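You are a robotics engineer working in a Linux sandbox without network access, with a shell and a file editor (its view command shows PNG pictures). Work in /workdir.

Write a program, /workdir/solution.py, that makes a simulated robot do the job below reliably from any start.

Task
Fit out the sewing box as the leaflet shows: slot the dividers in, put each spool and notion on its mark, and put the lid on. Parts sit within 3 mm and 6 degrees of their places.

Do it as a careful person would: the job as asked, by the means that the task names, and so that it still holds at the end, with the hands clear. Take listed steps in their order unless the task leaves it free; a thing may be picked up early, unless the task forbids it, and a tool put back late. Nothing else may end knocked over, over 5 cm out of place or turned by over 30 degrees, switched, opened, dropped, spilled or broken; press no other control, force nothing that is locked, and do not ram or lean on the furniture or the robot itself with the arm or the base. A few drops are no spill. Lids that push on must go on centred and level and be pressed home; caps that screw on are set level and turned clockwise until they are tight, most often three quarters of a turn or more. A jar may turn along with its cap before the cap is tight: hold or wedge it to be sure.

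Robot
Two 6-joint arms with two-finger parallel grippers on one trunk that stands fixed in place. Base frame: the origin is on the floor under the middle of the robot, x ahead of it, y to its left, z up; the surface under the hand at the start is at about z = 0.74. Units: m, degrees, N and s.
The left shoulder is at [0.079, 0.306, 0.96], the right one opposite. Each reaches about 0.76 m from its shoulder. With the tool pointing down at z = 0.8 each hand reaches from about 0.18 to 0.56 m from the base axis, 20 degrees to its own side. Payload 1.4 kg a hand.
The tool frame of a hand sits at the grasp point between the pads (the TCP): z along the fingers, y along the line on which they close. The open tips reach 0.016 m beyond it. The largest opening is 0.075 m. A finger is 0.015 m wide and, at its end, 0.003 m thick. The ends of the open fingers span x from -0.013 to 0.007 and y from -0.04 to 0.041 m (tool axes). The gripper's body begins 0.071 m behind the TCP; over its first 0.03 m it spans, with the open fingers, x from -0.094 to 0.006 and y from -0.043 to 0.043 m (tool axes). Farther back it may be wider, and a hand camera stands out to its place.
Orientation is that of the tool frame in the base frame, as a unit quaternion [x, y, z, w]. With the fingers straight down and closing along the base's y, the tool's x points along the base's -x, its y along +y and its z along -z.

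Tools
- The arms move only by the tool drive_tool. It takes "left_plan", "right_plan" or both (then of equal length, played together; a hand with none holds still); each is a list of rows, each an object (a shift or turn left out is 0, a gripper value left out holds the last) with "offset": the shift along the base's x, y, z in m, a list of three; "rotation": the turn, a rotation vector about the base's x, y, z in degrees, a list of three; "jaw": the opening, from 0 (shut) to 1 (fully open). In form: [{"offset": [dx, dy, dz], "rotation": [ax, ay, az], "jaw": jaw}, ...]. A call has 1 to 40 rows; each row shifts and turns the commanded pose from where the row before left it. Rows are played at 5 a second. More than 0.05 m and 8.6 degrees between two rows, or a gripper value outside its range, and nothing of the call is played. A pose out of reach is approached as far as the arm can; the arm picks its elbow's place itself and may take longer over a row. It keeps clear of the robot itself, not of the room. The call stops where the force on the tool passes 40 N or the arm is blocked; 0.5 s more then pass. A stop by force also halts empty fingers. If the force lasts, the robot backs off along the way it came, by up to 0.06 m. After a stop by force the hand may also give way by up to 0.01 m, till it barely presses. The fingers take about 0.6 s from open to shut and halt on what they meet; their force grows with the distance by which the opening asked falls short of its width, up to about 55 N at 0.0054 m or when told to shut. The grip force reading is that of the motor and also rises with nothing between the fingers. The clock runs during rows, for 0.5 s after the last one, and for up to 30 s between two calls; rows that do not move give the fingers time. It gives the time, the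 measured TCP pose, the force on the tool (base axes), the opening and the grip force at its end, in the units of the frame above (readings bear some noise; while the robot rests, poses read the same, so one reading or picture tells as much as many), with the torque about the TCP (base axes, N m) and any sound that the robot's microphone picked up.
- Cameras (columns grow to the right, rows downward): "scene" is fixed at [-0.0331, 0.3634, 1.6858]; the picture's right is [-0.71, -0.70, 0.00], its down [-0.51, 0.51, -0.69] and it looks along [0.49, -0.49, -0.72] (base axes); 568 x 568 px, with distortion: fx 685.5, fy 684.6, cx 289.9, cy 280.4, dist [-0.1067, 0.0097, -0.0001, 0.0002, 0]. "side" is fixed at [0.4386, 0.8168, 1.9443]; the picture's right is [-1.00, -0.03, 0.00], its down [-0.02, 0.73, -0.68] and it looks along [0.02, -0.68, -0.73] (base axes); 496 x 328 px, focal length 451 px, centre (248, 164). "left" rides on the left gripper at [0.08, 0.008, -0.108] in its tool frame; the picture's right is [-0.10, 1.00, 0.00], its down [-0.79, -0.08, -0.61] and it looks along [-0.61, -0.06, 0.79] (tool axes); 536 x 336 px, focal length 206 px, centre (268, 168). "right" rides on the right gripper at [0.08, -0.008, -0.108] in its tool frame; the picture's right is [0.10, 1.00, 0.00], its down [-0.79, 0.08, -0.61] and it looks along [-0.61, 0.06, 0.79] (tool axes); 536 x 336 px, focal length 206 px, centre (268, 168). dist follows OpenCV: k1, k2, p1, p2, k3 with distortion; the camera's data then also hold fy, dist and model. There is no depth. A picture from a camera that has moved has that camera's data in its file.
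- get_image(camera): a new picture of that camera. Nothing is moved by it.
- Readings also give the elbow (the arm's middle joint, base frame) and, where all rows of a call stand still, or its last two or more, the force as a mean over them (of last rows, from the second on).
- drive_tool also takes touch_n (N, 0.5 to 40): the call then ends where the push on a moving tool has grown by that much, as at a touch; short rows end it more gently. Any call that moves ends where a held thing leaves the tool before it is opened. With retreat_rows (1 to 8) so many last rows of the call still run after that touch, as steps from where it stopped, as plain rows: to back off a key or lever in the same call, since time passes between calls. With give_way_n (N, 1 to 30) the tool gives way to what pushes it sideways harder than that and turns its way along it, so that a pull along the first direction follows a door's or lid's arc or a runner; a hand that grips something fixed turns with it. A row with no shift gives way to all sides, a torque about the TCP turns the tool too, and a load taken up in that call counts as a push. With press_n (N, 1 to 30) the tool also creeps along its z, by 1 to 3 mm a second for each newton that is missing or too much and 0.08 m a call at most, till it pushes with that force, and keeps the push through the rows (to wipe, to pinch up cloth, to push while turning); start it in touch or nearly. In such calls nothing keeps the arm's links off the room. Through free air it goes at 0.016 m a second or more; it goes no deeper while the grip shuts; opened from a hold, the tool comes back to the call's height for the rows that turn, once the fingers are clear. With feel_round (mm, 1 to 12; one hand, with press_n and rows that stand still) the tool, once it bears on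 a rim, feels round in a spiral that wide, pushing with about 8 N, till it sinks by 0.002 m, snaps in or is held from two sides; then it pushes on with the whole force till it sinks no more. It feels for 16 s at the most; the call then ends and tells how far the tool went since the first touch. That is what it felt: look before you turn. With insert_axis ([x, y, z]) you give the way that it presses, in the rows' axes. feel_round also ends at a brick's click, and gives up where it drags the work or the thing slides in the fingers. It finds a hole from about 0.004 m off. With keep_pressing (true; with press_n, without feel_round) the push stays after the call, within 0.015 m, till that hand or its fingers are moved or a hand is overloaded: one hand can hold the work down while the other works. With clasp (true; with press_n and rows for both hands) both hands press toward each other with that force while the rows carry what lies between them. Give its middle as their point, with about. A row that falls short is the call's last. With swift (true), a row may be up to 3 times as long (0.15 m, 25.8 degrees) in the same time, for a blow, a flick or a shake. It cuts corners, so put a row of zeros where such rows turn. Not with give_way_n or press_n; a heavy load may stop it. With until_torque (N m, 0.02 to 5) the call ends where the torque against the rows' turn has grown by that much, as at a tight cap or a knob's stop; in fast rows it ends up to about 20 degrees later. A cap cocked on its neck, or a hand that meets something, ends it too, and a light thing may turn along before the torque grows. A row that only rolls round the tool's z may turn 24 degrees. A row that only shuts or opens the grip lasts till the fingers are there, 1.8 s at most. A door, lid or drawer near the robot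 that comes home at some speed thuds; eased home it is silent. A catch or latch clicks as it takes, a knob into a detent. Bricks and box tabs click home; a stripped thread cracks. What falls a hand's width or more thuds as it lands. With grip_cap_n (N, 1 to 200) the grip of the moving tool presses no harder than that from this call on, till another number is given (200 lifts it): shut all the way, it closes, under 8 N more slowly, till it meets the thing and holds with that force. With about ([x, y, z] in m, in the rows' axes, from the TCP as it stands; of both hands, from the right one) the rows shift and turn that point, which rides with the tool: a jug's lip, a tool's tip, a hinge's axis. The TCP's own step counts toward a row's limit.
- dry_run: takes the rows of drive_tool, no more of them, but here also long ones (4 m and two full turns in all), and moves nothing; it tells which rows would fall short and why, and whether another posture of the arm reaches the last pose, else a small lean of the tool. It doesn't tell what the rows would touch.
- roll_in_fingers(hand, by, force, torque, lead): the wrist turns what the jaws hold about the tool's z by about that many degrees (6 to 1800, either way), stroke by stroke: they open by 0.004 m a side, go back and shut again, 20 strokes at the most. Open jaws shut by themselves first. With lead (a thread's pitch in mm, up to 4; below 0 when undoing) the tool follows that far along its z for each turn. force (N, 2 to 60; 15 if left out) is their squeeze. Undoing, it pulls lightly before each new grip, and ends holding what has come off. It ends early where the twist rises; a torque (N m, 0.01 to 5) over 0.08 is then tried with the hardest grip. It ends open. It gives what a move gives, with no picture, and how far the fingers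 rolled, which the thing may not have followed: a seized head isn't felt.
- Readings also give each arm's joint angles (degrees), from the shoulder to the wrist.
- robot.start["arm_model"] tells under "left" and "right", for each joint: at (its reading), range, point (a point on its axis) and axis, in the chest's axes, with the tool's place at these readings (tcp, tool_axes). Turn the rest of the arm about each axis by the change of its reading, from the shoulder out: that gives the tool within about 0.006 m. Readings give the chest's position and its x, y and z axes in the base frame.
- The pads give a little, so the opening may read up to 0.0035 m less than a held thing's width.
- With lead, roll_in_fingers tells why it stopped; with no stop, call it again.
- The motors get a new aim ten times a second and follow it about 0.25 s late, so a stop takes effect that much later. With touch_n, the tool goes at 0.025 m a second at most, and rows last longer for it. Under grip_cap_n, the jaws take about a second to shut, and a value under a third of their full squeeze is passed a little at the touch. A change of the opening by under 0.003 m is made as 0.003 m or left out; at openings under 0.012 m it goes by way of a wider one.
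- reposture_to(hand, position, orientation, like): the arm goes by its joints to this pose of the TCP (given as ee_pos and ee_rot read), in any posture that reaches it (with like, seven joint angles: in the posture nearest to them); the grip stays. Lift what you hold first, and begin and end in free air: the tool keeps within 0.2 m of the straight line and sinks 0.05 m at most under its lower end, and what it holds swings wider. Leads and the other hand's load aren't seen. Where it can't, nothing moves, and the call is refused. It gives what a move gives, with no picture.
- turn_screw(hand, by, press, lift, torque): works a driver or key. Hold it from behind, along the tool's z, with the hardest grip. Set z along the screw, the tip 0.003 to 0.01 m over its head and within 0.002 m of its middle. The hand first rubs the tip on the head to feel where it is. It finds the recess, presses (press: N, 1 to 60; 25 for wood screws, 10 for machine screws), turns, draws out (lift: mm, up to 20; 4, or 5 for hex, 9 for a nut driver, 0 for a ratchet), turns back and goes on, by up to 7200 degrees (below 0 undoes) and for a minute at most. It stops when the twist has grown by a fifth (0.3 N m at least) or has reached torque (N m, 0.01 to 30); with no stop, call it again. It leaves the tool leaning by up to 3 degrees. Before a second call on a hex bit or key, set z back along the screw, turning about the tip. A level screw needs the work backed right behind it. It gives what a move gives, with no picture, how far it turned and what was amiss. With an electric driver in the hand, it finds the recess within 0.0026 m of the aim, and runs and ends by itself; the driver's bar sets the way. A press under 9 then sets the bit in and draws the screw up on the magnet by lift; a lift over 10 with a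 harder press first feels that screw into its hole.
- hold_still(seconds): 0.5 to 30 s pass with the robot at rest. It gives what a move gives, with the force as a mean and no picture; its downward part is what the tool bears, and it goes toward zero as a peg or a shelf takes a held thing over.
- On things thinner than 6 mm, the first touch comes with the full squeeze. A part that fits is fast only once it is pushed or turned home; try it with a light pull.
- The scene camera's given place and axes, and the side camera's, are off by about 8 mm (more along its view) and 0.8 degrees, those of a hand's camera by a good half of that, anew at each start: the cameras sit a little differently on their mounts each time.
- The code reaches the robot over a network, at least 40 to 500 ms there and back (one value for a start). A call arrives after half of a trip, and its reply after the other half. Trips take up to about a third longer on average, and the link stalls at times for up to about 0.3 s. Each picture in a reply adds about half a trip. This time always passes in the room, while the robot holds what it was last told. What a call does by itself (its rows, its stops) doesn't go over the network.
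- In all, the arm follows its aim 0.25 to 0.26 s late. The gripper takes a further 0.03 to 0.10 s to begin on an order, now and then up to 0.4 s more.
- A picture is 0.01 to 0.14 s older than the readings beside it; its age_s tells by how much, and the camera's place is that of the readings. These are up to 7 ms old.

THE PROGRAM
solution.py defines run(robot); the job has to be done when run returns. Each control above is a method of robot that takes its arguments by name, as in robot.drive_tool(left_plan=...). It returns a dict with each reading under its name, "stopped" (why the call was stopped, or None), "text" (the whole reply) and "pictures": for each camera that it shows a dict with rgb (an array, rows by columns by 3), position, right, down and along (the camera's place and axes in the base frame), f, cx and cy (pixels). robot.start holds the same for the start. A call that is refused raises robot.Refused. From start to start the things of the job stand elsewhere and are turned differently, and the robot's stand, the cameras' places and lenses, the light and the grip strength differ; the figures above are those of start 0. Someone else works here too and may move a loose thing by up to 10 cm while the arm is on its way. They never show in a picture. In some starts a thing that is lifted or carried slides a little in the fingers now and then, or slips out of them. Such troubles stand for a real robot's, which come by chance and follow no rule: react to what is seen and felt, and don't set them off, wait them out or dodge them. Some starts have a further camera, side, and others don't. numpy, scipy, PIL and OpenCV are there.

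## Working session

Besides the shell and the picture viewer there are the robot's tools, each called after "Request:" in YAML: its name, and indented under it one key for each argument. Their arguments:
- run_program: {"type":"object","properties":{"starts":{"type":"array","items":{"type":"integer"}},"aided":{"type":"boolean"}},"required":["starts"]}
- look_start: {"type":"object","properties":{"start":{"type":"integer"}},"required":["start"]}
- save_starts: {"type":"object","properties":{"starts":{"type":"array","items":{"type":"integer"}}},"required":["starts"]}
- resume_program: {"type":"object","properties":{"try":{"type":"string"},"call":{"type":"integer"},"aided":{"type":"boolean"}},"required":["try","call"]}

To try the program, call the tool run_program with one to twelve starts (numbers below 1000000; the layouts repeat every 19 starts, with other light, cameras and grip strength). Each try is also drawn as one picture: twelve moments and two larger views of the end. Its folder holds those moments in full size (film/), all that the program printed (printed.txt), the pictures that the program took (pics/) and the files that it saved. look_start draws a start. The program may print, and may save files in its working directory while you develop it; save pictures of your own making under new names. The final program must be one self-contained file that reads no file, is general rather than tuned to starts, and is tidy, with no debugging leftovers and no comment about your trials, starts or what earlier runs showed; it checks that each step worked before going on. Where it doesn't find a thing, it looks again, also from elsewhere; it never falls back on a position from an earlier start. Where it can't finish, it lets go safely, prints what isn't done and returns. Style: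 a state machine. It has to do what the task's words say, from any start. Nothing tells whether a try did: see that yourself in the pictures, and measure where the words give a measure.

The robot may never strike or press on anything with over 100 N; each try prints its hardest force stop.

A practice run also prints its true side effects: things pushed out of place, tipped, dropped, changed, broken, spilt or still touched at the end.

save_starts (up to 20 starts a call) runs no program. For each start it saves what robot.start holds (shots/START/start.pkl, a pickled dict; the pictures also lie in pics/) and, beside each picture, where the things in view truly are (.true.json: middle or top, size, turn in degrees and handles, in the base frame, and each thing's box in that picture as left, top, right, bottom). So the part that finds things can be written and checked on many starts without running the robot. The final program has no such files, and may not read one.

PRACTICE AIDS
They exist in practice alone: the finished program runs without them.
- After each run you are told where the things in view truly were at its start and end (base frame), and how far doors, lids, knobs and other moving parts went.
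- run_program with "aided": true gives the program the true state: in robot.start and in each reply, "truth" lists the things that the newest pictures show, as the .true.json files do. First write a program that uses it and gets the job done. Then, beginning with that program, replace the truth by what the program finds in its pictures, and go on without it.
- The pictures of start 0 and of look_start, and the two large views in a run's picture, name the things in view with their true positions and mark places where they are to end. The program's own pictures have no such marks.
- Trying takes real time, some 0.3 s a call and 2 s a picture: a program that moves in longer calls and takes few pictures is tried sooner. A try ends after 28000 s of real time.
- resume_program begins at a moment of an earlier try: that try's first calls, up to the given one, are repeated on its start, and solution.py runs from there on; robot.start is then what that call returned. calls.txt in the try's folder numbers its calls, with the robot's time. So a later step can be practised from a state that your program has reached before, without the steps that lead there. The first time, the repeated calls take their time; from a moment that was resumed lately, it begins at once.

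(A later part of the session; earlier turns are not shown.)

```bash
cd /workdir; cat src/s7_plan.py
```

```text
# ---------------------------------------------------------------- planning

# A way to hold a thing: the tool's pose in its frame, the width between the pads, a cost.
Grip = namedtuple('Grip', 'pose width cost')
# A thing's place in the box, how far above it the thing begins to enter, how
# exactly (x, y) it must then be lined up, and the grip force it can take.
Seat = namedtuple('Seat', 'pose mouth tolerance force')
# One move of a thing: `goals` are poses with costs, in the box's frame for a final move.
Move = namedtuple('Move', 'thing arm grip opening goals final')


def grips_at(place, heading, width, tilts, depths=(6,), cost=0.0):
    """Grips round a point of a thing, which lies `depths` beyond the TCP."""
    return [Grip(tool_pose(place, heading * DEG, tilt * DEG) @ frame((0, 0, -depth)), width,
                 cost + (min(abs(tilt - 8), abs(abs(tilt) - 90)) / 45) ** 2 + (depth - 6) / 12)
            for tilt in tilts for depth in depths]


def spins(count):
    return [frame(turn=turn) for turn in turns(count)]


class Planner:
    """Chooses which hand moves a thing, with which grip, and where to."""

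    def __init__(self, scene):
        self.scene, self.arms = scene, scene.rig.arms
        self.stations = []
        self.failures = []
        long, first, second = scene.dividers
        self.seats = {
            long: Seat(flat(0, 0, FLOOR), 27.5, (1.0, 0.6), 200),
            first: Seat(flat(-CROSS_X, 0, FLOOR, np.pi / 2), 27.5, (1.0, 0.6), 200),
            second: Seat(flat(CROSS_X, 0, FLOOR, np.pi / 2), 27.5, (1.0, 0.6), 200),
            **{thing: Seat(flat(PEG_X[colour], ROW_Y, FLOOR), 30, (0.8, 0.8), 25)
               for colour, thing in scene.spools.items()},
            scene.needles: Seat(flat(NEEDLES_X, ROW_Y, FLOOR), 19.5, (0.8, 0.8), 20),
            scene.thimble: Seat(flat(THIMBLE_X, ROW_Y, FLOOR), 20, (1.0, 1.0), 15),
            scene.tin: Seat(flat(71.3, -33.5, FLOOR), 28, (2.0, 2.0), 20),
            scene.tape: Seat(flat(0, -33.5, FLOOR), 28, (2.0, 2.0), 20),
            scene.cushion: Seat(flat(-71.3, -33.5, FLOOR), 28, (2.0, 2.0), 15),
            scene.lid: Seat(flat(0, 0, SHOULDER), LIP - SHOULDER, (0.7, 0.7), 200)}
        # Height and diameter at which the round things are held.
        self.waists = {**dict.fromkeys(scene.spools.values(), (37, 28.8)),
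                       scene.needles: (38, 16.4), scene.thimble: (14.5, 16), scene.tin: (35, 39),
                       scene.tape: (14, 37.4), scene.cushion: (23, 46)}

    # -- grips and poses

    def grips(self, thing):
        """The ways to hold a thing that stands, up to its symmetry."""
        scene, tilts = self.scene, (8, 18, 28, 36, 44)
        if thing is scene.box:
            walls = [((109 * s, y, 23), 90 * t, abs(y) / 60 + 0.3)
                     for s in (-1, 1) for t in (-1, 1) for y in (-40, -28, 28, 40)]
            walls += [((x, 69 * s, 23), 90 + 90 * t, abs(x) / 60)
                      for s in (-1, 1) for t in (-1, 1) for x in (-65, 0, 65)]
            return [grip for place, heading, cost in walls
                    for grip in grips_at(place, heading, 8, tilts, cost=cost)]
        if thing is scene.lid:
            return [grip for heading in range(0, 180, 15)
                    for grip in grips_at((0, 0, 50), heading, 23.4, (0, *tilts, 51, 57))]
        if thing in scene.dividers:
            return [grip for x in (-55, -42, -34, -26, -15, 0, 26, 34) if abs(x) < thing.solid.high[0] - 15
                    for grip in grips_at((x, 0, 24), 0, 4, tilts, cost=(x / 60) ** 2)]
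        height, width = self.waists[thing]
        return grips_at((0, 0, height), 0, width, (0, 10, 20, 30, 40), (6, 10))

    def righting_grips(self, thing):
        """Slanted grips, with which a round thing can be taken lying and put down standing."""
        height, width = self.waists[thing]
        return grips_at((0, 0, height), 0, width, (-40, -50, -45), (6, 10, 13))

    def symmetries(self, thing):
        return spins(24 if thing in self.scene.small else 1 if thing is self.scene.box else 2)

    def reversible(self, thing):
        return thing is self.scene.tape or thing in self.scene.spools.values()

    def sources(self, thing):
        """The poses that the thing may be taken to have, in its own frame."""
        if thing not in self.scene.small:
            return self.symmetries(thing)
        ends = [np.eye(4)] + [frame((0, 0, thing.solid.high[2]), about(0, np.pi))] * self.reversible(thing)
        level = [end @ flat(0, 0, 0, np.arctan2(*(thing.pose() @ end)[2, 1::-1])) for end in ends]
        return [pose @ spin for pose in level for spin in spins(24)]

    def lean(self, thing):
        lean = lean_of(thing.pose())
        return min(lean, np.pi - lean) if self.reversible(thing) else lean

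    # -- what is in the way

    def clearance(self, arm, tool, width, obstacles, most=6.0):
        """The least gap between the hand and anything near it."""
        for k, (solid, pose) in enumerate(arm.gripper(tool, width)):
            spare = 0 if k < 2 else 3
            points = carry(pose, solid.points)
            gap = min(most + spare, (points[:, 2] - self.scene.ground(points)).min() + (2.5 if k < 2 else 0))
            for other, place in obstacles:
                gap = gap_between(solid, pose, other, place, gap) if gap > spare else gap
            most = gap - spare
        return most

    def obstacles(self, without=()):
        return [(TRUNK, np.eye(4))] + [(thing.solid, thing.pose()) for thing in self.scene.known()[1:]
                                      if thing not in without]

    def mistrust(self, arm, tool):
        """A cost for tool poses like those at which something has gone wrong."""
        return sum(arm is other and np.linalg.norm(tool[:3, 3] - pose[:3, 3]) < 20
                   and np.trace(tool[:3, :3].T @ pose[:3, :3]) > 2.95 for other, pose in self.failures)

    def best_pose(self, arm, options, grip, load, widths, obstacles, limit=np.inf):
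        """The cheapest of (pose of the thing, cost): its cost, number and the jaws' width."""
        ranked = []
        for number, (pose, cost) in enumerate(options):
            tool = pose @ grip
            if tool[2, 2] < -0.6 and cost < limit:
                cost += arm.strain(tool) / 2 + self.mistrust(arm, tool)
                if cost < limit:
                    ranked.append((cost + arm.strain(lifted(tool, load)) / 2, number, tool))
        best = (limit, None, None)
        for cost, number, tool in sorted(ranked, key=lambda entry: entry[0]):
            for width in widths:
                if cost < best[0]:
                    gap = self.clearance(arm, tool, width, obstacles)
                    total = cost + 3 * (1 - gap / 6) ** 2 if gap > 0.7 else np.inf
                    best = (total, number, width) if total < best[0] else best
        return best

    def in_base(self, goals, final):
        base = self.scene.box.pose() if final else np.eye(4)
        return [(base @ pose, cost) for pose, cost in goals]

    def transfer(self, thing, grips, goals, final=False, ignore=()):
        """The cost of the best Move of a thing to one of some goals, and the Move or None."""
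        sources = self.sources(thing)
        starts = [(thing.pose() @ pose, 0.0) for pose in sources]
        around, ahead = self.obstacles(ignore), self.obstacles((thing, *ignore))
        limit, best = np.inf, None
        for grip, arm in itertools.product(sorted(grips, key=lambda grip: grip.cost), self.arms):
            load = carry(inverse(grip.pose), thing.solid.points[::3])
            widths = [min(grip.width + extra, FULL_OPEN) for extra in (16, 9)]
            first, source, opening = self.best_pose(arm, starts, grip.pose, load, widths, around,
                                                    limit - grip.cost)
            if source is not None:
                second, goal, _ = self.best_pose(arm, self.in_base(goals, final), grip.pose, load,
                                                 [grip.width + 5], ahead, limit - grip.cost - first)
                if goal is not None:
                    limit = grip.cost + first + second
                    best = Move(thing, arm, grip._replace(pose=sources[source] @ grip.pose), opening,
                                [(pose @ inverse(sources[source]), cost) for pose, cost in goals], final)
        LOG('   plan', thing.name, 'final' if final else 'spot', '%.2f' % limit, best and (best.arm.name, best.opening, best.grip.pose[:3, 3], round(np.arccos(-best.grip.pose[2, 2]) / DEG)))  # DEV
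        return limit, best

    def goal_for(self, move):
        """The goal that suits the way the thing now sits in the hand, or None."""
        thing, grip = move.thing, inverse(move.thing.local)
        load = carry(thing.local, thing.solid.points[::3])
        _, number, _ = self.best_pose(move.arm, self.in_base(move.goals, move.final), grip, load,
                                      [move.grip.width + 3], self.obstacles([thing]))
        return None if number is None else move.goals[number][0]

    # -- free places

    def is_level(self, solid, pose, margin=10):
        points = carry(pose, solid.points[::3])
        points = np.vstack([points + (x, y, 0) for x in (-margin, margin) for y in (-margin, margin)])
        return np.ptp(self.scene.ground(points, False)) < 2 and points[:, 0].min() > 185

    def room(self, thing, pose, most=50.0):
        """The gap between a thing at a pose and the others, the box's stations included."""
        box = self.scene.box
        for other in self.scene.known()[1:]:
            if other is not thing:
                solid = BOX_SPACE if other is box else other.solid
                most = gap_between(thing.solid, pose, solid, other.pose(), most)
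        for station in self.stations:
            most = gap_between(thing.solid, pose, BOX_SPACE, station, most)
        return most

    def spots(self, thing, orientations, handy=320, count=6):
        """Free resting poses at a handy distance from a shoulder, with costs.

        `orientations` gives the ones that are wanted at a place.
        """
        goals, taken = [], []
        places = np.mgrid[225:530:20, -560:370:20].reshape(2, -1).T
        reach = np.min([np.linalg.norm(places - arm.shoulder[:2], axis=1) for arm in self.arms], 0)
        costs = (np.linalg.norm(places - thing.centre()[:2], axis=1) / 400
                 + np.maximum(abs(reach - handy) - 50, 0) / 80)
        for least, extra in ((40, 0), (22, 1)):
            for place, cost in sorted(zip(places, costs), key=lambda entry: entry[1]):
                if len(taken) == count or cost > 2.5:
                    break
                if all(np.linalg.norm(place - other) > 55 for other in taken):
                    poses = [self.scene.rested(thing.solid, place, turn) for turn in orientations(place)]
                    free = [pose for pose in poses
                            if self.is_level(thing.solid, pose) and self.room(thing, pose) > least]
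                    taken += [place] * bool(free)
                    goals += [(pose, cost + extra) for pose in free]
        return goals

    def standing_spots(self, thing):
        if thing not in self.scene.small:
            return self.spots(thing, lambda place: turns(12), 350)
        return [(pose @ spin, cost) for pose, cost in self.spots(thing, lambda place: turns(1))
                for spin in spins(12)]

    def lying_spots(self, thing):
        """Poses lying with the top toward a shoulder, from which the thing can be stood up."""
        def orientations(place):
            x, y = min((arm.shoulder[:2] - place for arm in self.arms), key=np.linalg.norm)
            return [about(2, np.arctan2(y, x) + yaw * DEG) @ about(1, np.pi / 2) @ about(2, np.pi)
                    for yaw in (-25, 0, 25)]

        grip, goals = self.righting_grips(thing)[-1], []
        for pose, cost in self.spots(thing, orientations, 410, 10):
            cost = min(self.best_pose(arm, [(pose, cost)], grip.pose, None, [grip.width + 16],
                                      self.obstacles([thing]))[0] for arm in self.arms)
            goals += [(pose @ spin, cost) for spin in spins(2) if cost < np.inf]
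        return goals

    def spare_spots(self, thing):
        lying = self.lying_spots(thing) if thing in self.scene.small else []
        return self.standing_spots(thing) + [(pose, cost + 2) for pose, cost in lying]

    # -- routes

    def routes(self, thing, final):
        """Kinds of moves for a thing: (extra cost, grips, function that gives the goals, final)."""
        if thing in self.scene.small and self.lean(thing) > 45 * DEG:
            middle, length = thing.solid.middle, thing.solid.high[2]
            across = grips_at(middle, 0, self.waists[thing][1], (90, -90, 70, -70, 135, -135),
                              (6, 10, 12))
            endwise = [Grip(frame(middle, about(1, np.pi / 2) @ about(2, turn))
                            @ frame((0, 0, -depth)), length, 0.6 + depth / 20)
                       for turn in (-np.pi / 2, np.pi / 2) for depth in (6, 11)]
            return [(0, self.righting_grips(thing), self.standing_spots, False),
                    (2.5, across + endwise, self.lying_spots, False)]
        return ([(0, self.grips(thing), self.seat_goals, True)] * final
                + [(2.5, self.grips(thing), self.standing_spots, False)])

    def seat_goals(self, thing):
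        return [(self.seats[thing].pose @ spin, 0.0) for spin in self.symmetries(thing)]

    def step_for(self, thing, final, ignore=()):
        """The next move that brings a thing toward its seat, or just out of the way."""
        limit, best = np.inf, None
        for extra, grips, goals, into_box in self.routes(thing, final):
            if limit > extra + 0.5:
                cost, move = self.transfer(thing, grips, goals(thing), into_box, ignore)
                if cost + extra < limit:
                    limit, best = cost + extra, move
        return best

    def in_station(self, pose):
        return [thing for thing in (*self.scene.small, self.scene.lid, *self.scene.dividers)
                if thing.local is not None and thing.holder is None
                and gap_between(BOX_SPACE, pose, thing.solid, thing.pose()) < 18]

    def best_station(self, candidates):
        """The level one of (pose, cost) that has the least to clear away, in a list."""
        ranked = [(cost + len(self.in_station(pose)), k) for k, (pose, cost) in enumerate(candidates)
                  if self.is_level(BOX_SPACE, pose, 9)]
        return [candidates[k][0] for _, k in sorted(ranked)[:1]]

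    def work_station(self):
        """Where the box can stand within reach of both hands."""
        return self.best_station([(flat(x, y, TABLE, np.pi / 2), abs(x - 330) / 60 + (y / 50) ** 2)
                                  for x in range(280, 350, 5) for y in range(-60, 61, 15)])

    def halfway_station(self):
        """Where the box can be put down nearer, to be taken with another grip."""
        pose, rack = self.scene.box.pose(), self.scene.rack
        poses = [(shifted(pose, (-x, y, 0)), abs(x - 90) / 25 + abs(y) / 40)
                 for x in range(30, 131, 10) for y in (-40, -20, 0, 20, 40)]
        return self.best_station([(pose, cost) for pose, cost in poses if rack.local is None
                                  or gap_between(BOX_SPACE, pose, FULL_RACK, rack.pose()) > 12])

    def box_is_handy(self):
        pose = self.scene.box.pose()
        return (270 < pose[0, 3] < 375 and abs(pose[1, 3]) < 100 and lean_of(pose) < 1.5 * DEG
                and abs(pose[0, 0]) < 0.6)

    def box_move(self, ignore=()):
        """The box's move to the work station or, if that is awkward, to a nearer place."""
        box, limit, best = self.scene.box, np.inf, None
        for extra, station in zip((0, 1), self.stations):
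            goals = [(pose, abs(yaw_of(inverse(pose) @ box.pose())) / 3)
                     for pose in (station @ spin for spin in spins(2))]
            cost, move = self.transfer(box, self.grips(box), goals, ignore=ignore)
            if cost + extra < limit:
                limit, best = cost + extra, move
            if limit < 2.5:
                break
        return limit, best

    def move_for(self, thing):
        """The next move for a thing: its own, or that of something in its way."""
        scene = self.scene
        self.stations = self.work_station() if thing is scene.box else []
        if thing is scene.box:
            blocking = [other for station in self.stations for other in self.in_station(station)]
            if self.box_move(blocking)[0] > 2.5:
                self.stations += self.halfway_station()
            for station in self.stations:
                for other in self.in_station(station):
                    if move := self.step_for(other, False):
                        return move

        def plan(ignore=()):
            return self.box_move(ignore)[1] if thing is scene.box else self.step_for(thing, True, ignore)

        if move := plan():
            return move
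        loose = sorted((other for other in scene.small if other is not thing
                        and other.local is not None and other.holder is None),
                       key=lambda other: np.linalg.norm(other.centre() - thing.centre()))
        for others in [[other] for other in loose[:4]] + [loose[:3]]:
            if plan(others):
                for other in others:
                    if move := self.step_for(other, False):
                        return move
        return None

    def pressing_pose(self, arm, lid):
        """The pose in which the shut fingers stand upright on the lid's knob."""
        top = carry(lid.pose(), LID.high[2] * UP) + 16 * UP
        poses = [(tool_pose(top, heading * DEG), 0.0) for heading in range(-90, 91, 15)]
        _, number, _ = self.best_pose(arm, poses, np.eye(4), None, [0], self.obstacles([lid]))
        return None if number is None else poses[number][0]

    def viewpoint(self, arm, target, worker, tool):
        """A pose from which an idle hand's camera sees a point from the side."""
        obstacles = worker.gripper(tool, 40) + [(TRUNK, np.eye(4))]
        if worker.held is not None:
            obstacles.append((worker.held.solid, tool @ worker.held.local))
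        across = unit((tool @ worker.mount)[:2, 3] - target[:2])
        ranked = []
        for x, y, heading, tilt in itertools.product(range(240, 470, 45), (120, 160, 200, 240, 280),
                                                     range(-150, 151, 30), (15, 30)):
            pose = lifted(tool_pose((x, target[1] + y * arm.side, TABLE), heading * DEG, tilt * DEG))
            camera = pose @ arm.mount
            right, down, ahead = carry(inverse(camera), target)
            if ahead > 0 and abs(right) < 0.7 * ahead and -0.55 < down / ahead < 0.05:
                sight = camera[:3, 3] - target
                ranked.append((np.linalg.norm(sight) / 150 + abs(unit(sight[:2]) @ across) / 3
                               + unit(sight)[2] + down / ahead + arm.strain(pose), pose))
        for cost, pose in sorted(ranked, key=lambda entry: entry[0]):
            if cost < np.inf and self.clearance(arm, pose, FULL_OPEN, obstacles, 45) >= 45:
                return pose
        return None
```

Request:
run_program:
  starts: [0,1,2,5]

```text
start 0: the program ran to its end; ended at 2892 s after 1475 calls; force stops 0; side effects: none; picture: runs/015_start0/film.png
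truly, at the start (base frame, m): sewing box middle [0.622, -0.313, 0.766], turned 93.0 degrees; long divider middle [0.638, -0.04, 0.766], turned 0.0 degrees; short divider middle [0.638, 0.002, 0.766], turned 0.0 degrees; short divider middle [0.638, 0.044, 0.766], turned 0.0 degrees; teal wooden spool middle [0.452, -0.135, 0.77], turned 177.0 degrees; blue wooden spool middle [0.414, -0.019, 0.754], turned 90.0 degrees; pink wooden spool middle [0.515, 0.059, 0.77], turned -110.0 degrees; yellow wooden spool middle [0.328, -0.293, 0.762], turned 59.0 degrees; brass thimble middle [0.498, -0.097, 0.76], turned -151.0 degrees; needle case middle [0.408, -0.144, 0.763], turned 60.0 degrees; red pincushion middle [0.424, 0.06, 0.765], turned 82.0 degrees; rolled measuring tape middle [0.435, -0.303, 0.755], turned -90.0 degrees; safety pin tin middle [0.477, -0.492, 0.769], turned 65.0 degrees; sewing box lid middle [0.633, -0.528, 0.776], turned 0.0 degrees; caddy middle [0.51, 0.556, 0.771], turned -90.0 degrees; green project board middle [0.598, -0.228, 0.744], turned -90.0 degrees
truly, at the end (base frame, m): sewing box middle [0.323, -0.06, 0.758], turned 87.0 degrees; long divider middle [0.323, -0.059, 0.76], turned 87.0 degrees; short divider middle [0.321, -0.095, 0.76], turned -3.0 degrees; short divider middle [0.324, -0.024, 0.76], turned -3.0 degrees; teal wooden spool middle [0.285, -0.145, 0.768], turned -124.0 degrees; blue wooden spool middle [0.286, -0.113, 0.768], turned 27.0 degrees; pink wooden spool middle [0.288, -0.074, 0.768], turned -172.0 degrees; yellow wooden spool middle [0.29, -0.041, 0.768], turned 145.0 degrees; brass thimble middle [0.291, -0.002, 0.758], turned -90.0 degrees; needle case middle [0.293, 0.029, 0.769], turned 103.0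 degrees; red pincushion middle [0.352, -0.132, 0.767], turned 36.0 degrees; rolled measuring tape middle [0.357, -0.06, 0.755], turned -75.0 degrees; safety pin tin middle [0.359, 0.011, 0.767], turned 129.0 degrees; sewing box lid middle [0.323, -0.061, 0.794], turned 87.0 degrees; green project board middle [0.598, -0.228, 0.744], turned -90.0 degrees
The sewing box is fitted out and closed.

start 1: the program ran to its end; ended at 1922 s after 1013 calls; force stops 0; side effects: none; picture: runs/015_start1/film.png
truly, at the start (base frame, m): sewing box middle [0.585, -0.075, 0.766], turned 98.0 degrees; long divider middle [0.588, 0.16, 0.766], turned 0.0 degrees; short divider middle [0.588, 0.202, 0.766], turned 0.0 degrees; short divider middle [0.588, 0.244, 0.766], turned 0.0 degrees; teal wooden spool middle [0.343, -0.183, 0.762], turned 175.0 degrees; blue wooden spool middle [0.466, 0.28, 0.77], turned 16.0 degrees; pink wooden spool middle [0.313, 0.098, 0.762], turned 116.0 degrees; yellow wooden spool middle [0.41, -0.114, 0.77], turned -134.0 degrees; brass thimble middle [0.421, 0.065, 0.76], turned 135.0 degrees; needle case middle [0.429, -0.234, 0.771], turned -165.0 degrees; red pincushion middle [0.372, 0.296, 0.765], turned -157.0 degrees; rolled measuring tape middle [0.366, 0.033, 0.749], turned 88.0 degrees; safety pin tin middle [0.312, -0.099, 0.761], turned 32.0 degrees; sewing box lid middle [0.591, -0.35, 0.776], turned -105.0 degrees; green project board middle [0.548, -0.028, 0.744], turned -90.0 degrees; caddy middle [0.46, 0.756, 0.771], turned -90.0 degrees
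truly, at the end (base frame, m): sewing box middle [0.32, -0.025, 0.758], turned 90.0 degrees; long divider middle [0.32, -0.025, 0.76], turned -90.0 degrees; short divider middle [0.321, -0.06, 0.76], turned 0.0 degrees; short divider middle [0.32, 0.011, 0.76], turned 0.0 degrees; teal wooden spool middle [0.287, -0.112, 0.768], turned -113.0 degrees; blue wooden spool middle [0.287, -0.079, 0.768], turned -64.0 degrees; pink wooden spool middle [0.287, -0.04, 0.768], turned 68.0 degrees; yellow wooden spool middle [0.286, -0.008, 0.768], turned -87.0 degrees; brass thimble middle [0.287, 0.032, 0.758], turned 180.0 degrees; needle case middle [0.286, 0.062, 0.769], turned -96.0 degrees; rolled measuring tape middle [0.353, -0.024, 0.755], turned 118.0 degrees; safety pin tin middle [0.353, 0.048, 0.767], turned -126.0 degrees; sewing box lid middle [0.321, -0.025, 0.794], turned -90.0 degrees; divider holder middle [0.592, 0.199, 0.754], turned -85.0 degrees
The pin tin slipped out of the fingers.
The pin tin slipped out of the fingers.
The sewing box is fitted out and closed.

start 2: the program ran to its end; ended at 879 s after 453 calls; force stops 0; side effects: notions lid is still touched; picture: runs/015_start2/film.png
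truly, at the start (base frame, m): sewing box middle [0.588, -0.128, 0.766], turned -90.0 degrees; long divider middle [0.588, 0.06, 0.766], turned 0.0 degrees; short divider middle [0.588, 0.102, 0.766], turned 0.0 degrees; short divider middle [0.588, 0.144, 0.766], turned 0.0 degrees; teal wooden spool middle [0.329, -0.16, 0.762], turned 108.0 degrees; blue wooden spool middle [0.344, 0.256, 0.762], turned 148.0 degrees; pink wooden spool middle [0.481, 0.259, 0.77], turned 70.0 degrees; yellow wooden spool middle [0.484, -0.106, 0.77], turned -110.0 degrees; brass thimble middle [0.456, -0.339, 0.76], turned -2.0 degrees; needle case middle [0.486, 0.105, 0.771], turned -145.0 degrees; red pincushion middle [0.414, 0.157, 0.769], turned 30.0 degrees; rolled measuring tape middle [0.389, -0.162, 0.757], turned 152.0 degrees; safety pin tin middle [0.407, -0.342, 0.769], turned -118.0 degrees; sewing box lid middle [0.626, -0.499, 0.775], turned -175.0 degrees; green project board middle [0.548, -0.128, 0.744], turned -90.0 degrees; caddy middle [0.46, 0.656, 0.771], turned -90.0 degrees
truly, at the end (base frame, m): sewing box middle [0.309, -0.001, 0.758], turned -90.0 degrees; long divider middle [0.309, 0.0, 0.76], turned -90.0 degrees; short divider middle [0.309, 0.035, 0.76], turned 0.0 degrees; short divider middle [0.309, -0.036, 0.76], turned 0.0 degrees; teal wooden spool middle [0.344, 0.087, 0.768], turned 169.0 degrees; yellow wooden spool middle [0.344, -0.017, 0.768], turned -52.0 degrees; brass thimble middle [0.343, -0.057, 0.758], turned 94.0 degrees; needle case middle [0.343, -0.087, 0.769], turned 177.0 degrees; red pincushion middle [0.276, 0.071, 0.767], turned 55.0 degrees; rolled measuring tape middle [0.276, -0.002, 0.755], turned 137.0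 degrees; safety pin tin middle [0.275, -0.073, 0.767], turned -64.0 degrees; sewing box lid middle [0.308, -0.004, 0.806], turned -90.0 degrees; divider holder middle [0.588, 0.104, 0.754], turned -91.0 degrees; green project board middle [0.548, -0.128, 0.744], turned -90.0 degrees
LOG.rec.log)-len(V)
  File "solution.py", line 1177, in look
    fit(self.belief, views, still, still + self.fingers, (8, 5, 3, 2))
    ~~~^^^^^^^^^^^^^^^^^^^^^^^^^^^^^^^^^^^^^^^^^^^^^^^^^^^^^^^^^^^^^^^
  File "solution.py", line 824, in fit
    move[:, link.slot] = twists(view.placed[link][1])
                                ~~~~~~~~~~~^^^^^^
KeyError: <<run_path>.Thing object at 0x7ff01bfadf90>

start 5: the program ran to its end; ended at 685 s after 350 calls; force stops 0; side effects: notions spool teal is still touched; picture: runs/015_start5/film.png
truly, at the start (base frame, m): sewing box middle [0.588, -0.128, 0.766], turned -90.0 degrees; long divider middle [0.588, 0.06, 0.766], turned 0.0 degrees; short divider middle [0.588, 0.102, 0.766], turned 0.0 degrees; short divider middle [0.588, 0.144, 0.766], turned 0.0 degrees; teal wooden spool middle [0.443, 0.147, 0.77], turned -52.0 degrees; blue wooden spool middle [0.479, 0.288, 0.762], turned -4.0 degrees; pink wooden spool middle [0.348, 0.053, 0.762], turned 164.0 degrees; yellow wooden spool middle [0.487, 0.005, 0.77], turned 93.0 degrees; brass thimble middle [0.357, 0.136, 0.752], turned -92.0 degrees; needle case middle [0.291, -0.063, 0.763], turned -70.0 degrees; red pincushion middle [0.483, 0.217, 0.769], turned -90.0 degrees; rolled measuring tape middle [0.338, -0.181, 0.749], turned -61.0 degrees; safety pin tin middle [0.419, -0.297, 0.769], turned 58.0 degrees; sewing box lid middle [0.576, -0.454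, 0.776], turned 110.0 degrees; green project board middle [0.548, -0.128, 0.744], turned -90.0 degrees; caddy middle [0.46, 0.656, 0.771], turned -90.0 degrees
truly, at the end (base frame, m): sewing box middle [0.309, -0.01, 0.758], turned -90.0 degrees; long divider middle [0.309, -0.01, 0.76], turned -90.0 degrees; short divider middle [0.309, 0.026, 0.76], turned 0.0 degrees; short divider middle [0.308, -0.045, 0.76], turned 0.0 degrees; teal wooden spool middle [0.343, 0.078, 0.769], turned -119.0 degrees; blue wooden spool middle [0.343, 0.045, 0.768], turned -79.0 degrees; pink wooden spool middle [0.343, 0.007, 0.768], turned 110.0 degrees; yellow wooden spool middle [0.343, -0.025, 0.768], turned 135.0 degrees; brass thimble middle [0.357, 0.136, 0.752], turned -92.0 degrees; needle case middle [0.341, -0.259, 0.763], turned -86.0 degrees; red pincushion middle [0.483, 0.217, 0.769], turned -90.0 degrees; rolled measuring tape middle [0.338, -0.181, 0.749], turned -61.0 degrees; safety pin tin middle [0.419, -0.297, 0.769], turned 58.0 degrees; sewing box lid middle [0.576, -0.454, 0.776], turned 110.0 degrees; divider holder middle [0.588, 0.102, 0.754], turned -90.0 degrees; green project board middle [0.548, -0.128, 0.744], turned -90.0 degrees
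The needle case slipped out of the fingers.
LOG.rec.log)-len(V)
  File "solution.py", line 1177, in look
    fit(self.belief, views, still, still + self.fingers, (8, 5, 3, 2))
    ~~~^^^^^^^^^^^^^^^^^^^^^^^^^^^^^^^^^^^^^^^^^^^^^^^^^^^^^^^^^^^^^^^
  File "solution.py", line 824, in fit
    move[:, link.slot] = twists(view.placed[link][1])
                                ~~~~~~~~~~~^^^^^^
KeyError: <<run_path>.Thing object at 0x7f3eecde9f90>
```

```bash
cd /workdir; cat src/s4_vision.py
```

```text
# ------------------------------------------------------------------ seeing

class View:
    """One picture from a hand camera, with the arms' readings beside it."""

    def __init__(self, picture, arm, arms):
        self.arm = arm
        self.postures = {a: (a.joints, a.width) for a in arms}
        self.rgb = picture['rgb'].astype(np.float32)
        self.linear = (self.rgb / 255) ** 2.2
        self.focal = picture['f']
        self.centre = np.array([picture['cx'], picture['cy']]) - 0.5
        self.size = np.array(self.rgb.shape[1::-1])
        self.wobble = np.zeros(6)
        self.cast = None
        self.stage([])

    def stage(self, things):
        """Place the camera, the hands and the things as they are now believed to be."""
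        tools = {arm: arm.pose(joints) for arm, (joints, _) in self.postures.items()}

        def pose_of(thing):
            if thing is None or thing in tools:
                return tools.get(thing, np.eye(4))
            return pose_of(thing.holder) @ thing.local

        self.pose = tools[self.arm] @ self.arm.mount @ nudge(self.wobble)
        self.placed = {thing: (thing.solid, pose_of(thing)) for thing in things}
        self.backdrop = None
        for arm, (_, width) in self.postures.items():
            parts = arm.gripper(tools[arm], width)
            for k, part in enumerate(parts[:-1] if arm is self.arm else parts):
                self.placed[arm, k] = part

    def project(self, points):
        local = carry(inverse(self.pose), points)
        return local[:, :2] / np.maximum(local[:, 2:], 1.0) * self.focal + self.centre

    def within(self, pixels, margin=3):
        return ((pixels > margin) & (pixels < self.size - 1 - margin)).all(1)

    def rays(self, pixels):
        return unit(np.c_[(pixels - self.centre) / self.focal, np.ones(len(pixels))]) \
            @ self.pose[:3, :3].T

    def on_level(self, pixels, height):
        rays, eye = self.rays(pixels), self.pose[:3, 3]
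        return eye + rays * (height - eye[2]) / np.minimum(rays[:, 2:], -1e-3)

    def trace(self, rays, placed=None):
        """Depth, paint and normal of what the models put along each ray."""
        eye = self.pose[:3, 3]
        depth = np.minimum((TABLE - eye[2]) / np.minimum(rays[:, 2], -1e-6), 3000.0)
        paint = np.zeros(len(rays), int)
        normal = np.tile(UP, (len(rays), 1))
        for solid, pose in self.placed.values() if placed is None else placed:
            middle = carry(pose, solid.middle) - eye
            k = np.flatnonzero(middle @ middle - np.maximum(rays @ middle, 0) ** 2
                               < solid.radius ** 2)
            if len(k):
                d, p, n = solid.cast(carry(inverse(pose), eye), rays[k] @ pose[:3, :3])
                nearer = d < depth[k]
                k = k[nearer]
                depth[k], paint[k], normal[k] = d[nearer], p[nearer], n[nearer] @ pose[:3, :3].T
        return depth, paint, normal

    def grid(self, step):
        return np.mgrid[step // 2:self.size[0]:step, step // 2:self.size[1]:step].reshape(2, -1).T

    def balance(self):
        """Estimate the picture's exposure and colour cast from the large surfaces."""
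        pixels = self.grid(12)
        rays = self.rays(pixels)
        depth, paint, normal = self.trace(rays)
        x, y, _ = (self.pose[:3, 3] + rays * depth[:, None]).T
        known = np.isin(paint, [PAINTS.index(p) for p in ('table', 'board', 'liner', 'patch')])
        known &= (normal[:, 2] > 0.9) & (x > 190) & (x < 700) & (y > -650) & (y < 380)
        casts = (tone(self.rgb[pixels[:, 1], pixels[:, 0]]) - TONE_UP[paint])[known]
        casts = casts[np.hypot(casts[:, 1], casts[:, 2]) < 0.35]
        self.cast = np.median(casts, 0) if len(casts) > 15 else np.zeros(3)

    def gain(self, points, expected, paint, margin):
        """How much better than the staged models surfaces at these points explain the picture.

        Gives the log likelihood ratios, and which points are in view and no
        more than `margin` behind what is staged.
        """
        if self.backdrop is None:
            pixels = self.grid(2)
            depth, behind, normal = self.trace(self.rays(pixels))
            tones = tone(cv2.blur(self.rgb, (3, 3))[pixels[:, 1], pixels[:, 0]]) - self.cast
            self.backdrop = depth, tones, likelihood(tones, shade(behind, normal), behind)
        depth, tones, known = self.backdrop
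        pixels = self.project(points.reshape(-1, 3))
        seen = self.within(pixels, 0).reshape(points.shape[:-1])
        index = np.where(seen, (((pixels / 2).astype(int)) @ (self.size[1] // 2, 1)).reshape(seen.shape), 0)
        seen &= np.linalg.norm(points - self.pose[:3, 3], axis=-1) < depth[index] + margin
        return seen * (likelihood(tones[index], expected, paint) - known[index]), seen

    def template(self, solid, pose, count):
        """Evenly spread points on what would show of a solid, with their tones and paints."""
        eye, middle = self.pose[:3, 3], carry(pose, solid.middle)
        plane = np.linalg.svd([middle - eye])[2][1:]
        grid = np.mgrid[-count:count + 1, -count:count + 1].reshape(2, -1).T
        rays = unit(middle - eye + grid @ plane * 1.1 * solid.radius / count)
        depth, paint, normal = solid.cast(carry(inverse(pose), eye), rays @ pose[:3, :3])
        k = np.isfinite(depth)
        return eye + rays[k] * depth[k, None], shade(paint[k], normal[k] @ pose[:3, :3].T), paint[k]

    def edges(self, key):
        """Those points on a placed solid's edges that should show as clean steps."""
        solid, pose = self.placed[key]
        eye = self.pose[:3, 3]
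        local, along = solid.outline(carry(inverse(pose), eye))
        points = carry(pose, local)
        pixels = self.project(points)
        k = np.flatnonzero(self.within(pixels) & ((points - eye) @ self.pose[:3, 2] > 15))
        far = np.linalg.norm(points[k] - eye, axis=1)
        k = k[self.trace((points[k] - eye) / far[:, None])[0] > far - 1.2]
        tangent = (self.project(points[k] + 0.1 * along[k] @ pose[:3, :3].T) - pixels[k]) * 10
        across = unit(tangent)[:, ::-1] * (-1, 1)
        beside = pixels[k] + np.array([-1.8, -0.3, 0.3, 1.8])[:, None, None] * across
        depth, paint, normal = self.trace(self.rays(beside.reshape(-1, 2)))
        tones = shade(paint, normal).reshape(4, -1, 3)
        logs = tones @ TONE_TO_LOG
        steps = np.linalg.norm(np.diff(logs, axis=0), axis=2)
        clean = (steps[1] > 0.18) & (np.maximum(steps[0], steps[2]) < 0.45 * steps[1])
        depth, paint = depth.reshape(4, -1)[1:3], paint.reshape(4, -1)[1:3]
        clean &= (paint[0] != paint[1]) | (normal.reshape(4, -1, 3)[1:3].prod(0).sum(1) < 0.6)
        own = depth < np.linalg.norm(points[k] - eye, axis=1) + 6
        own &= (paint != 0) | (paint[::-1] == 0)
        share = np.minimum(np.linalg.norm(tangent, axis=1) * solid.step / 4, 1)
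        found = dict(index=k, local=local[k], pixel=pixels[k], across=across, paint=paint.T,
                     tone=tones[1:3].transpose(1, 0, 2), own=own.T, contrast=logs[2] - logs[1],
                     share=share)
        return {name: value[clean] for name, value in found.items()}

    def match(self, edges, reach):
        """Search across each edge point; gives the offsets found and their weights."""
        pitch = max(0.5, reach / 12)
        half = int(round(max(1.0, reach / 5) / pitch))
        count = int(reach / pitch) + half + 1
        offsets = np.arange(-count, count + 1) * pitch
        across = edges['across']
        profile = 0
        for aside in np.array([-1, 0, 1]) * max(0.8, pitch):
            at = (edges['pixel'] + aside * across[:, ::-1] * (1, -1))[:, None] \
                + offsets[:, None] * across[:, None]
            profile = profile + cv2.remap(self.linear, at.astype(np.float32), None,
                                          cv2.INTER_CUBIC, borderMode=cv2.BORDER_REPLICATE) / 3
        total = np.cumsum(np.pad(np.maximum(profile, 1e-4), ((0, 0), (1, 0), (0, 0))), axis=1)
        means = (total[:, half:] - total[:, :-half]) / half
        before, after = means[:, :-half], means[:, half:]
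        offsets = (offsets[half - 1:-half] + offsets[half:len(offsets) - half + 1]) / 2
        wanted = np.linalg.norm(edges['contrast'], axis=1)[:, None]
        way = (edges['contrast'] / wanted)[:, None]
        tones = [tone(255 * side ** (1 / 2.2)) for side in (before, after)]
        contrast = ((tones[1] - tones[0]) @ TONE_TO_LOG * way).sum(2)
        slope = ((after - before) * way / (means.mean(1, keepdims=True) + 0.01)).sum(2)
        odd = sum(edges['own'][:, s, None]
                  * oddness(tones[s] - self.cast, edges['tone'][:, s, None], edges['paint'][:, s, None])
                  for s in (0, 1)) / np.maximum(edges['own'].sum(1), 1)[:, None]
        likely = 1 / (1 + (odd / (20 if reach > 10 else 50)) ** 2)
        score = np.minimum(contrast, 0.4 * wanted) * likely * np.exp(-0.5 * (offsets / reach) ** 2)
        peak = (slope[:, 1:-1] >= slope[:, :-2]) & (slope[:, 1:-1] > slope[:, 2:])
        score = np.where(peak, score[:, 1:-1], 0)
        row, best = np.arange(len(score)), score.argmax(1)
        a, b, c = (slope[row, best + k] for k in range(3))
        offset = offsets[best + 1] + pitch / 2 * (a - c) / np.minimum(a - 2 * b + c, -1e-9)
        weight = np.clip((contrast * likely)[row, best + 1] / 0.25, 0, 1) * (score[row, best] > 0.03)
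        return np.where(weight > 0, offset, 0), weight


def fit(belief, views, things, keys, reaches, wobble=(0.4, 0.1)):
    """Adjust the belief until the edges of some models lie on those in the pictures.

    `keys` are things, or (arm, number) for fingers; the search across the
    edges narrows through `reaches` (pixels).  Gives per key how many edge
    points should be in view and which share of them is found in place.
    """
    size = len(belief.cov)
    prior = block_diag(np.linalg.inv(belief.cov), *[np.linalg.inv(spread(*wobble))] * len(views))
    total = np.r_[np.zeros(size), np.concatenate([view.wobble for view in views])]
    for reach in reaches:
        matches = []
        for view in views:
            view.stage(things)
            if view.cast is None or reach > 10:
                view.balance()
            matches.append({})
            for key in keys:
                edges = view.edges(key)
                if len(edges['index']):
                    offset, edges['weight'] = view.match(edges, reach)
                    edges['found'] = edges['pixel'] + offset[:, None] * edges['across']
                    matches[-1][key] = edges
        for _ in range(3):
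            info, pull = prior.copy(), prior @ total
            for number, (view, matched) in enumerate(zip(views, matches)):
                view.stage(things)
                moves = {arm: np.pad(arm.tool_twists(joints), ((0, 0), (0, 6 * len(views))))
                         for arm, (joints, _) in view.postures.items()}
                camera = moves[view.arm].copy()
                camera[:, view.arm.mount_slot] = twists(view.pose)
                camera[:, size + 6 * number:size + 6 * number + 6] = twists(view.pose)
                for key, edges in matched.items():
                    pose = view.placed[key][1]
                    move, link = -camera, key[0] if isinstance(key, tuple) else key
                    while isinstance(link, Thing):
                        move[:, link.slot] = twists(view.placed[link][1])
                        link = link.holder
                    move += moves.get(link, 0)
                    points = carry(pose, edges['local'])
                    seen, across = carry(inverse(view.pose), points), edges['across']
                    edges['miss'] = ((view.project(points) - edges['found']) * across).sum(1)
                    slope = np.c_[across, -(across * seen[:, :2]).sum(1) / seen[:, 2]]
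                    slope = (slope * view.focal / seen[:, 2:]) @ view.pose[:3, :3].T
                    slope = np.c_[slope, np.cross(points, slope)]
                    weight = edges['weight'] * edges['share'] / (0.3 + 0.25 * reach) ** 2 \
                        / (1 + (edges['miss'] / (0.3 + 0.3 * reach)) ** 2) ** 2
                    info += move.T @ (slope.T * weight @ slope) @ move
                    pull += move.T @ (slope.T @ (weight * edges['miss']))
            step = -np.linalg.solve(info, pull)
            total += step
            belief.correct(step)
            for view, shake in zip(views, total[size:].reshape(-1, 6)):
                view.wobble = shake.copy()
    cov = np.linalg.inv(info)[:size, :size]
    belief.cov = (cov + cov.T) / 2
    quality = {}
    for key in keys:
        sets = [matched[key] for matched in matches if key in matched]
        count = sum(edges['share'].sum() for edges in sets)
        good = sum(edges['share'] @ ((edges['weight'] > 0) & (abs(edges['miss']) < 0.8))
                   for edges in sets)
        quality[key] = (count, good / max(count, 1e-9))
    for view, matched in zip(views, matches):
        view.stage(things)
        view.matched = matched
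    return quality
```

```bash
cd /workdir; grep -v '^     look' runs/015_start2/log.txt | cut -c1-170 | head -150
```

```text
[0 t=0] SURVEY 
[18 t=29] CHOOSE 
   plan box spot 0.74 ('right', 17, array([  2.8, -69. ,  28.3]), 28)
   plan box spot 0.74 ('right', 17, array([  2.8, -69. ,  28.3]), 28)
[18 t=29] APPROACH box
[25 t=72] GRASP box
   grasp miss [ 0.4  1.  -0.4]
   width 8.0 8 55.9
[29 t=80] CARRY box
[30 t=86] SET_DOWN box
[34 t=92] RELEASE box
[39 t=101] CHECK box
[40 t=101] CHOOSE 
   plan long divider final 1.02 ('left', 20, array([-56.9,   0. ,  29.7]), 18)
[40 t=101] APPROACH long divider
     follow long divider 61 0.59
     follow yellow spool 75 0.21
     follow yellow spool 69 0.86
[47 t=119] GRASP long divider
   grasp miss [0.7 0.1 1.2]
   width 3.2 4 56.5
     follow first short divider 41 0.85
     follow second short divider 41 0.88
[54 t=130] CARRY long divider
[56 t=142] LINE_UP long divider
   seen [-3.6  3.1 56.7 -3.6  4.1 56.9] [-0.6  0.7  0.3]
   centred [-0.9  0.2 33.  -0.9 -0.3 33.1]
   seen [-1.1  0.  32.8 -1.1 -0.6 32.4] [-0.1  1.1 -0.6]
[62 t=147] INSERT long divider
   seen [-0.6 -0.8 16.5 -0.6 -0.2 16.6] [-1.8  0.2  0. ]
[65 t=157] LOWER long divider
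   seen [-0.5 -0.1 -0.8 -0.5 -0.2 -0.8] [0.6 0.8 2.8]
[68 t=160] RELEASE long divider
[73 t=170] CHECK long divider
   misfit long divider [-0.9 -0.2 -0.2] 0.6 deg -0.1
[75 t=170] CHOOSE 
   plan first short divider final inf None
   plan first short divider spot 1.05 ('left', 20, array([-35.9,   0. ,  29.7]), 18)
[75 t=170] APPROACH first short divider
[82 t=188] GRASP first short divider
   grasp miss [-0.6  0.3 -0.9]
   width 2.8 4 55.9
[86 t=195] CARRY first short divider
[87 t=201] SET_DOWN first short divider
     follow first short divider 22 0.58
[91 t=206] RELEASE first short divider
[96 t=216] CHECK first short divider
[97 t=216] CHOOSE 
   plan first short divider final 0.26 ('left', 20, array([25.2,  0. , 29.9]), 8)
[97 t=216] APPROACH first short divider
[103 t=223] GRASP first short divider
   grasp miss [-0.5 -0.6 -0.1]
   width 3.2 4 56.2
     follow first short divider 36 0.21
     follow first short divider 23 0.32
[107 t=230] CARRY first short divider
[109 t=243] LINE_UP first short divider
   seen [ 1.7  0.  54.2  1.7 -1.8 55.4] [0.  0.3 0.1]
   centred [-0.2  0.4 32.7 -0.2  0.1 33. ]
   seen [-0.2  0.2 32.3 -0.2 -0.1 32.7] [0.2 0.8 0.8]
[115 t=247] INSERT first short divider
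   seen [-0.3 -0.9 26.8 -0.3 -1.7 25.1] [0.5 1.  3.8]
[120 t=261] LINE_UP first short divider
   seen [ 0.4  0.1 33.2  0.4  0.2 32.6] [-0.7 -1.1 -0.1]
[122 t=261] INSERT first short divider
   seen [ 0.3  1.9 18.3  0.3 -0.  18. ] [-0.4 -0.5  0.8]
[125 t=271] LOWER first short divider
   seen [-0.   1.5  1.1  0.  -0.2  0.9] [-0.4  0.3  0.9]
   seen [ 0.2  1.4 -0.3  0.2 -0.2 -0.2] [0.3 0.5 1.3]
[131 t=278] RELEASE first short divider
[136 t=288] CHECK first short divider
     follow first short divider 71 0.5
     follow first short divider 73 0.47
   misfit first short divider [ 0.2 -0.  -0.1] 0.1 deg 0.2
[138 t=288] CHOOSE 
   plan second short divider final 1.94 ('left', 13, array([31.2,  0. , 29.3]), 28)
[138 t=288] APPROACH second short divider
[145 t=308] GRASP second short divider
   grasp miss [-1.1 -0.3  0.1]
   width 3.2 4 56.0
[150 t=316] CARRY second short divider
[152 t=327] LINE_UP second short divider
   seen [ 2.4  1.5 57.   2.4  0.8 55.8] [0.1 0.6 0.2]
   centred [ 0.1  0.2 32.5  0.1  0.6 32.8]
     follow second short divider 97 0.39
     follow second short divider 97 0.39
   seen [ 0.1  0.3 32.2  0.1  0.6 32.5] [-1.  -0.3 -0.2]
[160 t=335] INSERT second short divider
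   seen [-0.   0.6 17.1 -0.   0.5 17.7] [ 0.2 -0.3  0.1]
[163 t=346] LOWER second short divider
   seen [-0.4  0.5 -0.1 -0.4  0.4 -0.6] [0.1 1.1 2.4]
[166 t=350] RELEASE second short divider
[171 t=361] CHECK second short divider
   misfit second short divider [ 0.5  0.3 -0.2] 0.3 deg -0.2
[173 t=361] CHOOSE 
   plan yellow spool final 0.09 ('right', 44.8, array([-0.9, -0.5, 42.9]), 10)
[173 t=361] APPROACH yellow spool
[180 t=378] GRASP yellow spool
   grasp miss [0.1 0.3 0.5]
   width 28.0 28.8 20.9
[184 t=385] CARRY yellow spool
[185 t=390] LINE_UP yellow spool
   seen [ 1.2 -4.6 57.3  1.2 -4.6 57.3] [-0.3  0.2  0.4]
   centred [-0.6  0.5 33.6 -0.6  0.5 33.6]
   seen [-0.2  0.4 33.8 -0.2  0.4 33.8] [-0.6  0.1  0.2]
[188 t=393] INSERT yellow spool
   seen [-0.2  0.2 19.8 -0.2  0.2 19.8] [1.6 0.1 0.2]
[190 t=395] LOWER yellow spool
   centred [-0.3 -0.5  2.2 -0.3 -0.5  2.2]
   seen [ 0.5 -0.7 -0.3  0.5 -0.7 -0.3] [0.6 0.6 1.1]
[194 t=400] RELEASE yellow spool
[199 t=410] CHECK yellow spool
   misfit yellow spool [0.3 0.9 0. ] 0.6 deg -29.7
[200 t=410] CHOOSE 
   plan pink spool final 0.12 ('left', 44.8, array([-1. ,  0.2, 42.9]), 10)
[200 t=410] APPROACH pink spool
[207 t=425] GRASP pink spool
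   grasp miss [-0.7 -0.2  0.2]
   width 28.0 28.8 20.9
[211 t=433] CARRY pink spool
[212 t=439] LINE_UP pink spool
   seen [-0.6  2.3 59.1 -0.6  2.3 59.1] [-0.7  0.5  0.5]
   centred [-0.6  0.1 35.3 -0.6  0.1 35.3]
   seen [-0.3 -0.4 35.1 -0.3 -0.4 35.1] [-0.9  0.5  0.1]
[216 t=443] INSERT pink spool
   seen [-1.9 -0.3 19.6 -1.9 -0.3 19.6] [ 0.3  0.2 -0.5]
[218 t=446] LOWER pink spool
   centred [-0.4 -0.5  3.1 -0.4 -0.5  3.1]
   seen [-0.2  0.   0.4 -0.2  0.   0.4] [-0.8  0.6  2.2]
[223 t=453] RELEASE pink spool
[228 t=463] CHECK pink spool
   misfit pink spool [-0.7 -0.6  0.1] 0.7 deg 12.8
[229 t=463] CHOOSE 
   plan blue spool final 0.08 ('left', 44.8, array([-1. , -0. , 42.9]), 10)
[229 t=463] APPROACH blue spool
[235 t=474] GRASP blue spool
   grasp miss [ 1.2 -0.1 -0.2]
   width 27.599999999999998 28.8 21.0
[239 t=481] CARRY blue spool
[240 t=487] LINE_UP blue spool
   seen [ 0.2  4.3 56.4  0.2  4.3 56.4] [ 0.3  0.4 -0.1]
   centred [-0.1 -0.5 34.6 -0.1 -0.5 34.6]
   seen [ 0.4 -0.6 34.4  0.4 -0.6 34.4] [ 0.3  0.  -0.8]
[243 t=489] INSERT blue spool
   seen [ 1.6  0.1 19.9  1.6  0.1 19.9] [-1.   0.2  0.3]
[245 t=492] LOWER blue spool
   centred [0.9 0.8 2.9 0.9 0.8 2.9]
   seen [ 1.5 -0.1 -1.6  1.5 -0.1 -1.6] [ 0.6 -0.7  0.5]
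   centred [0.6 0.1 3.2 0.6 0.1 3.2]
   seen [ 1.4  0.  -1.1  1.4  0.  -1.1] [ 0.4 -0.3  1. ]
```

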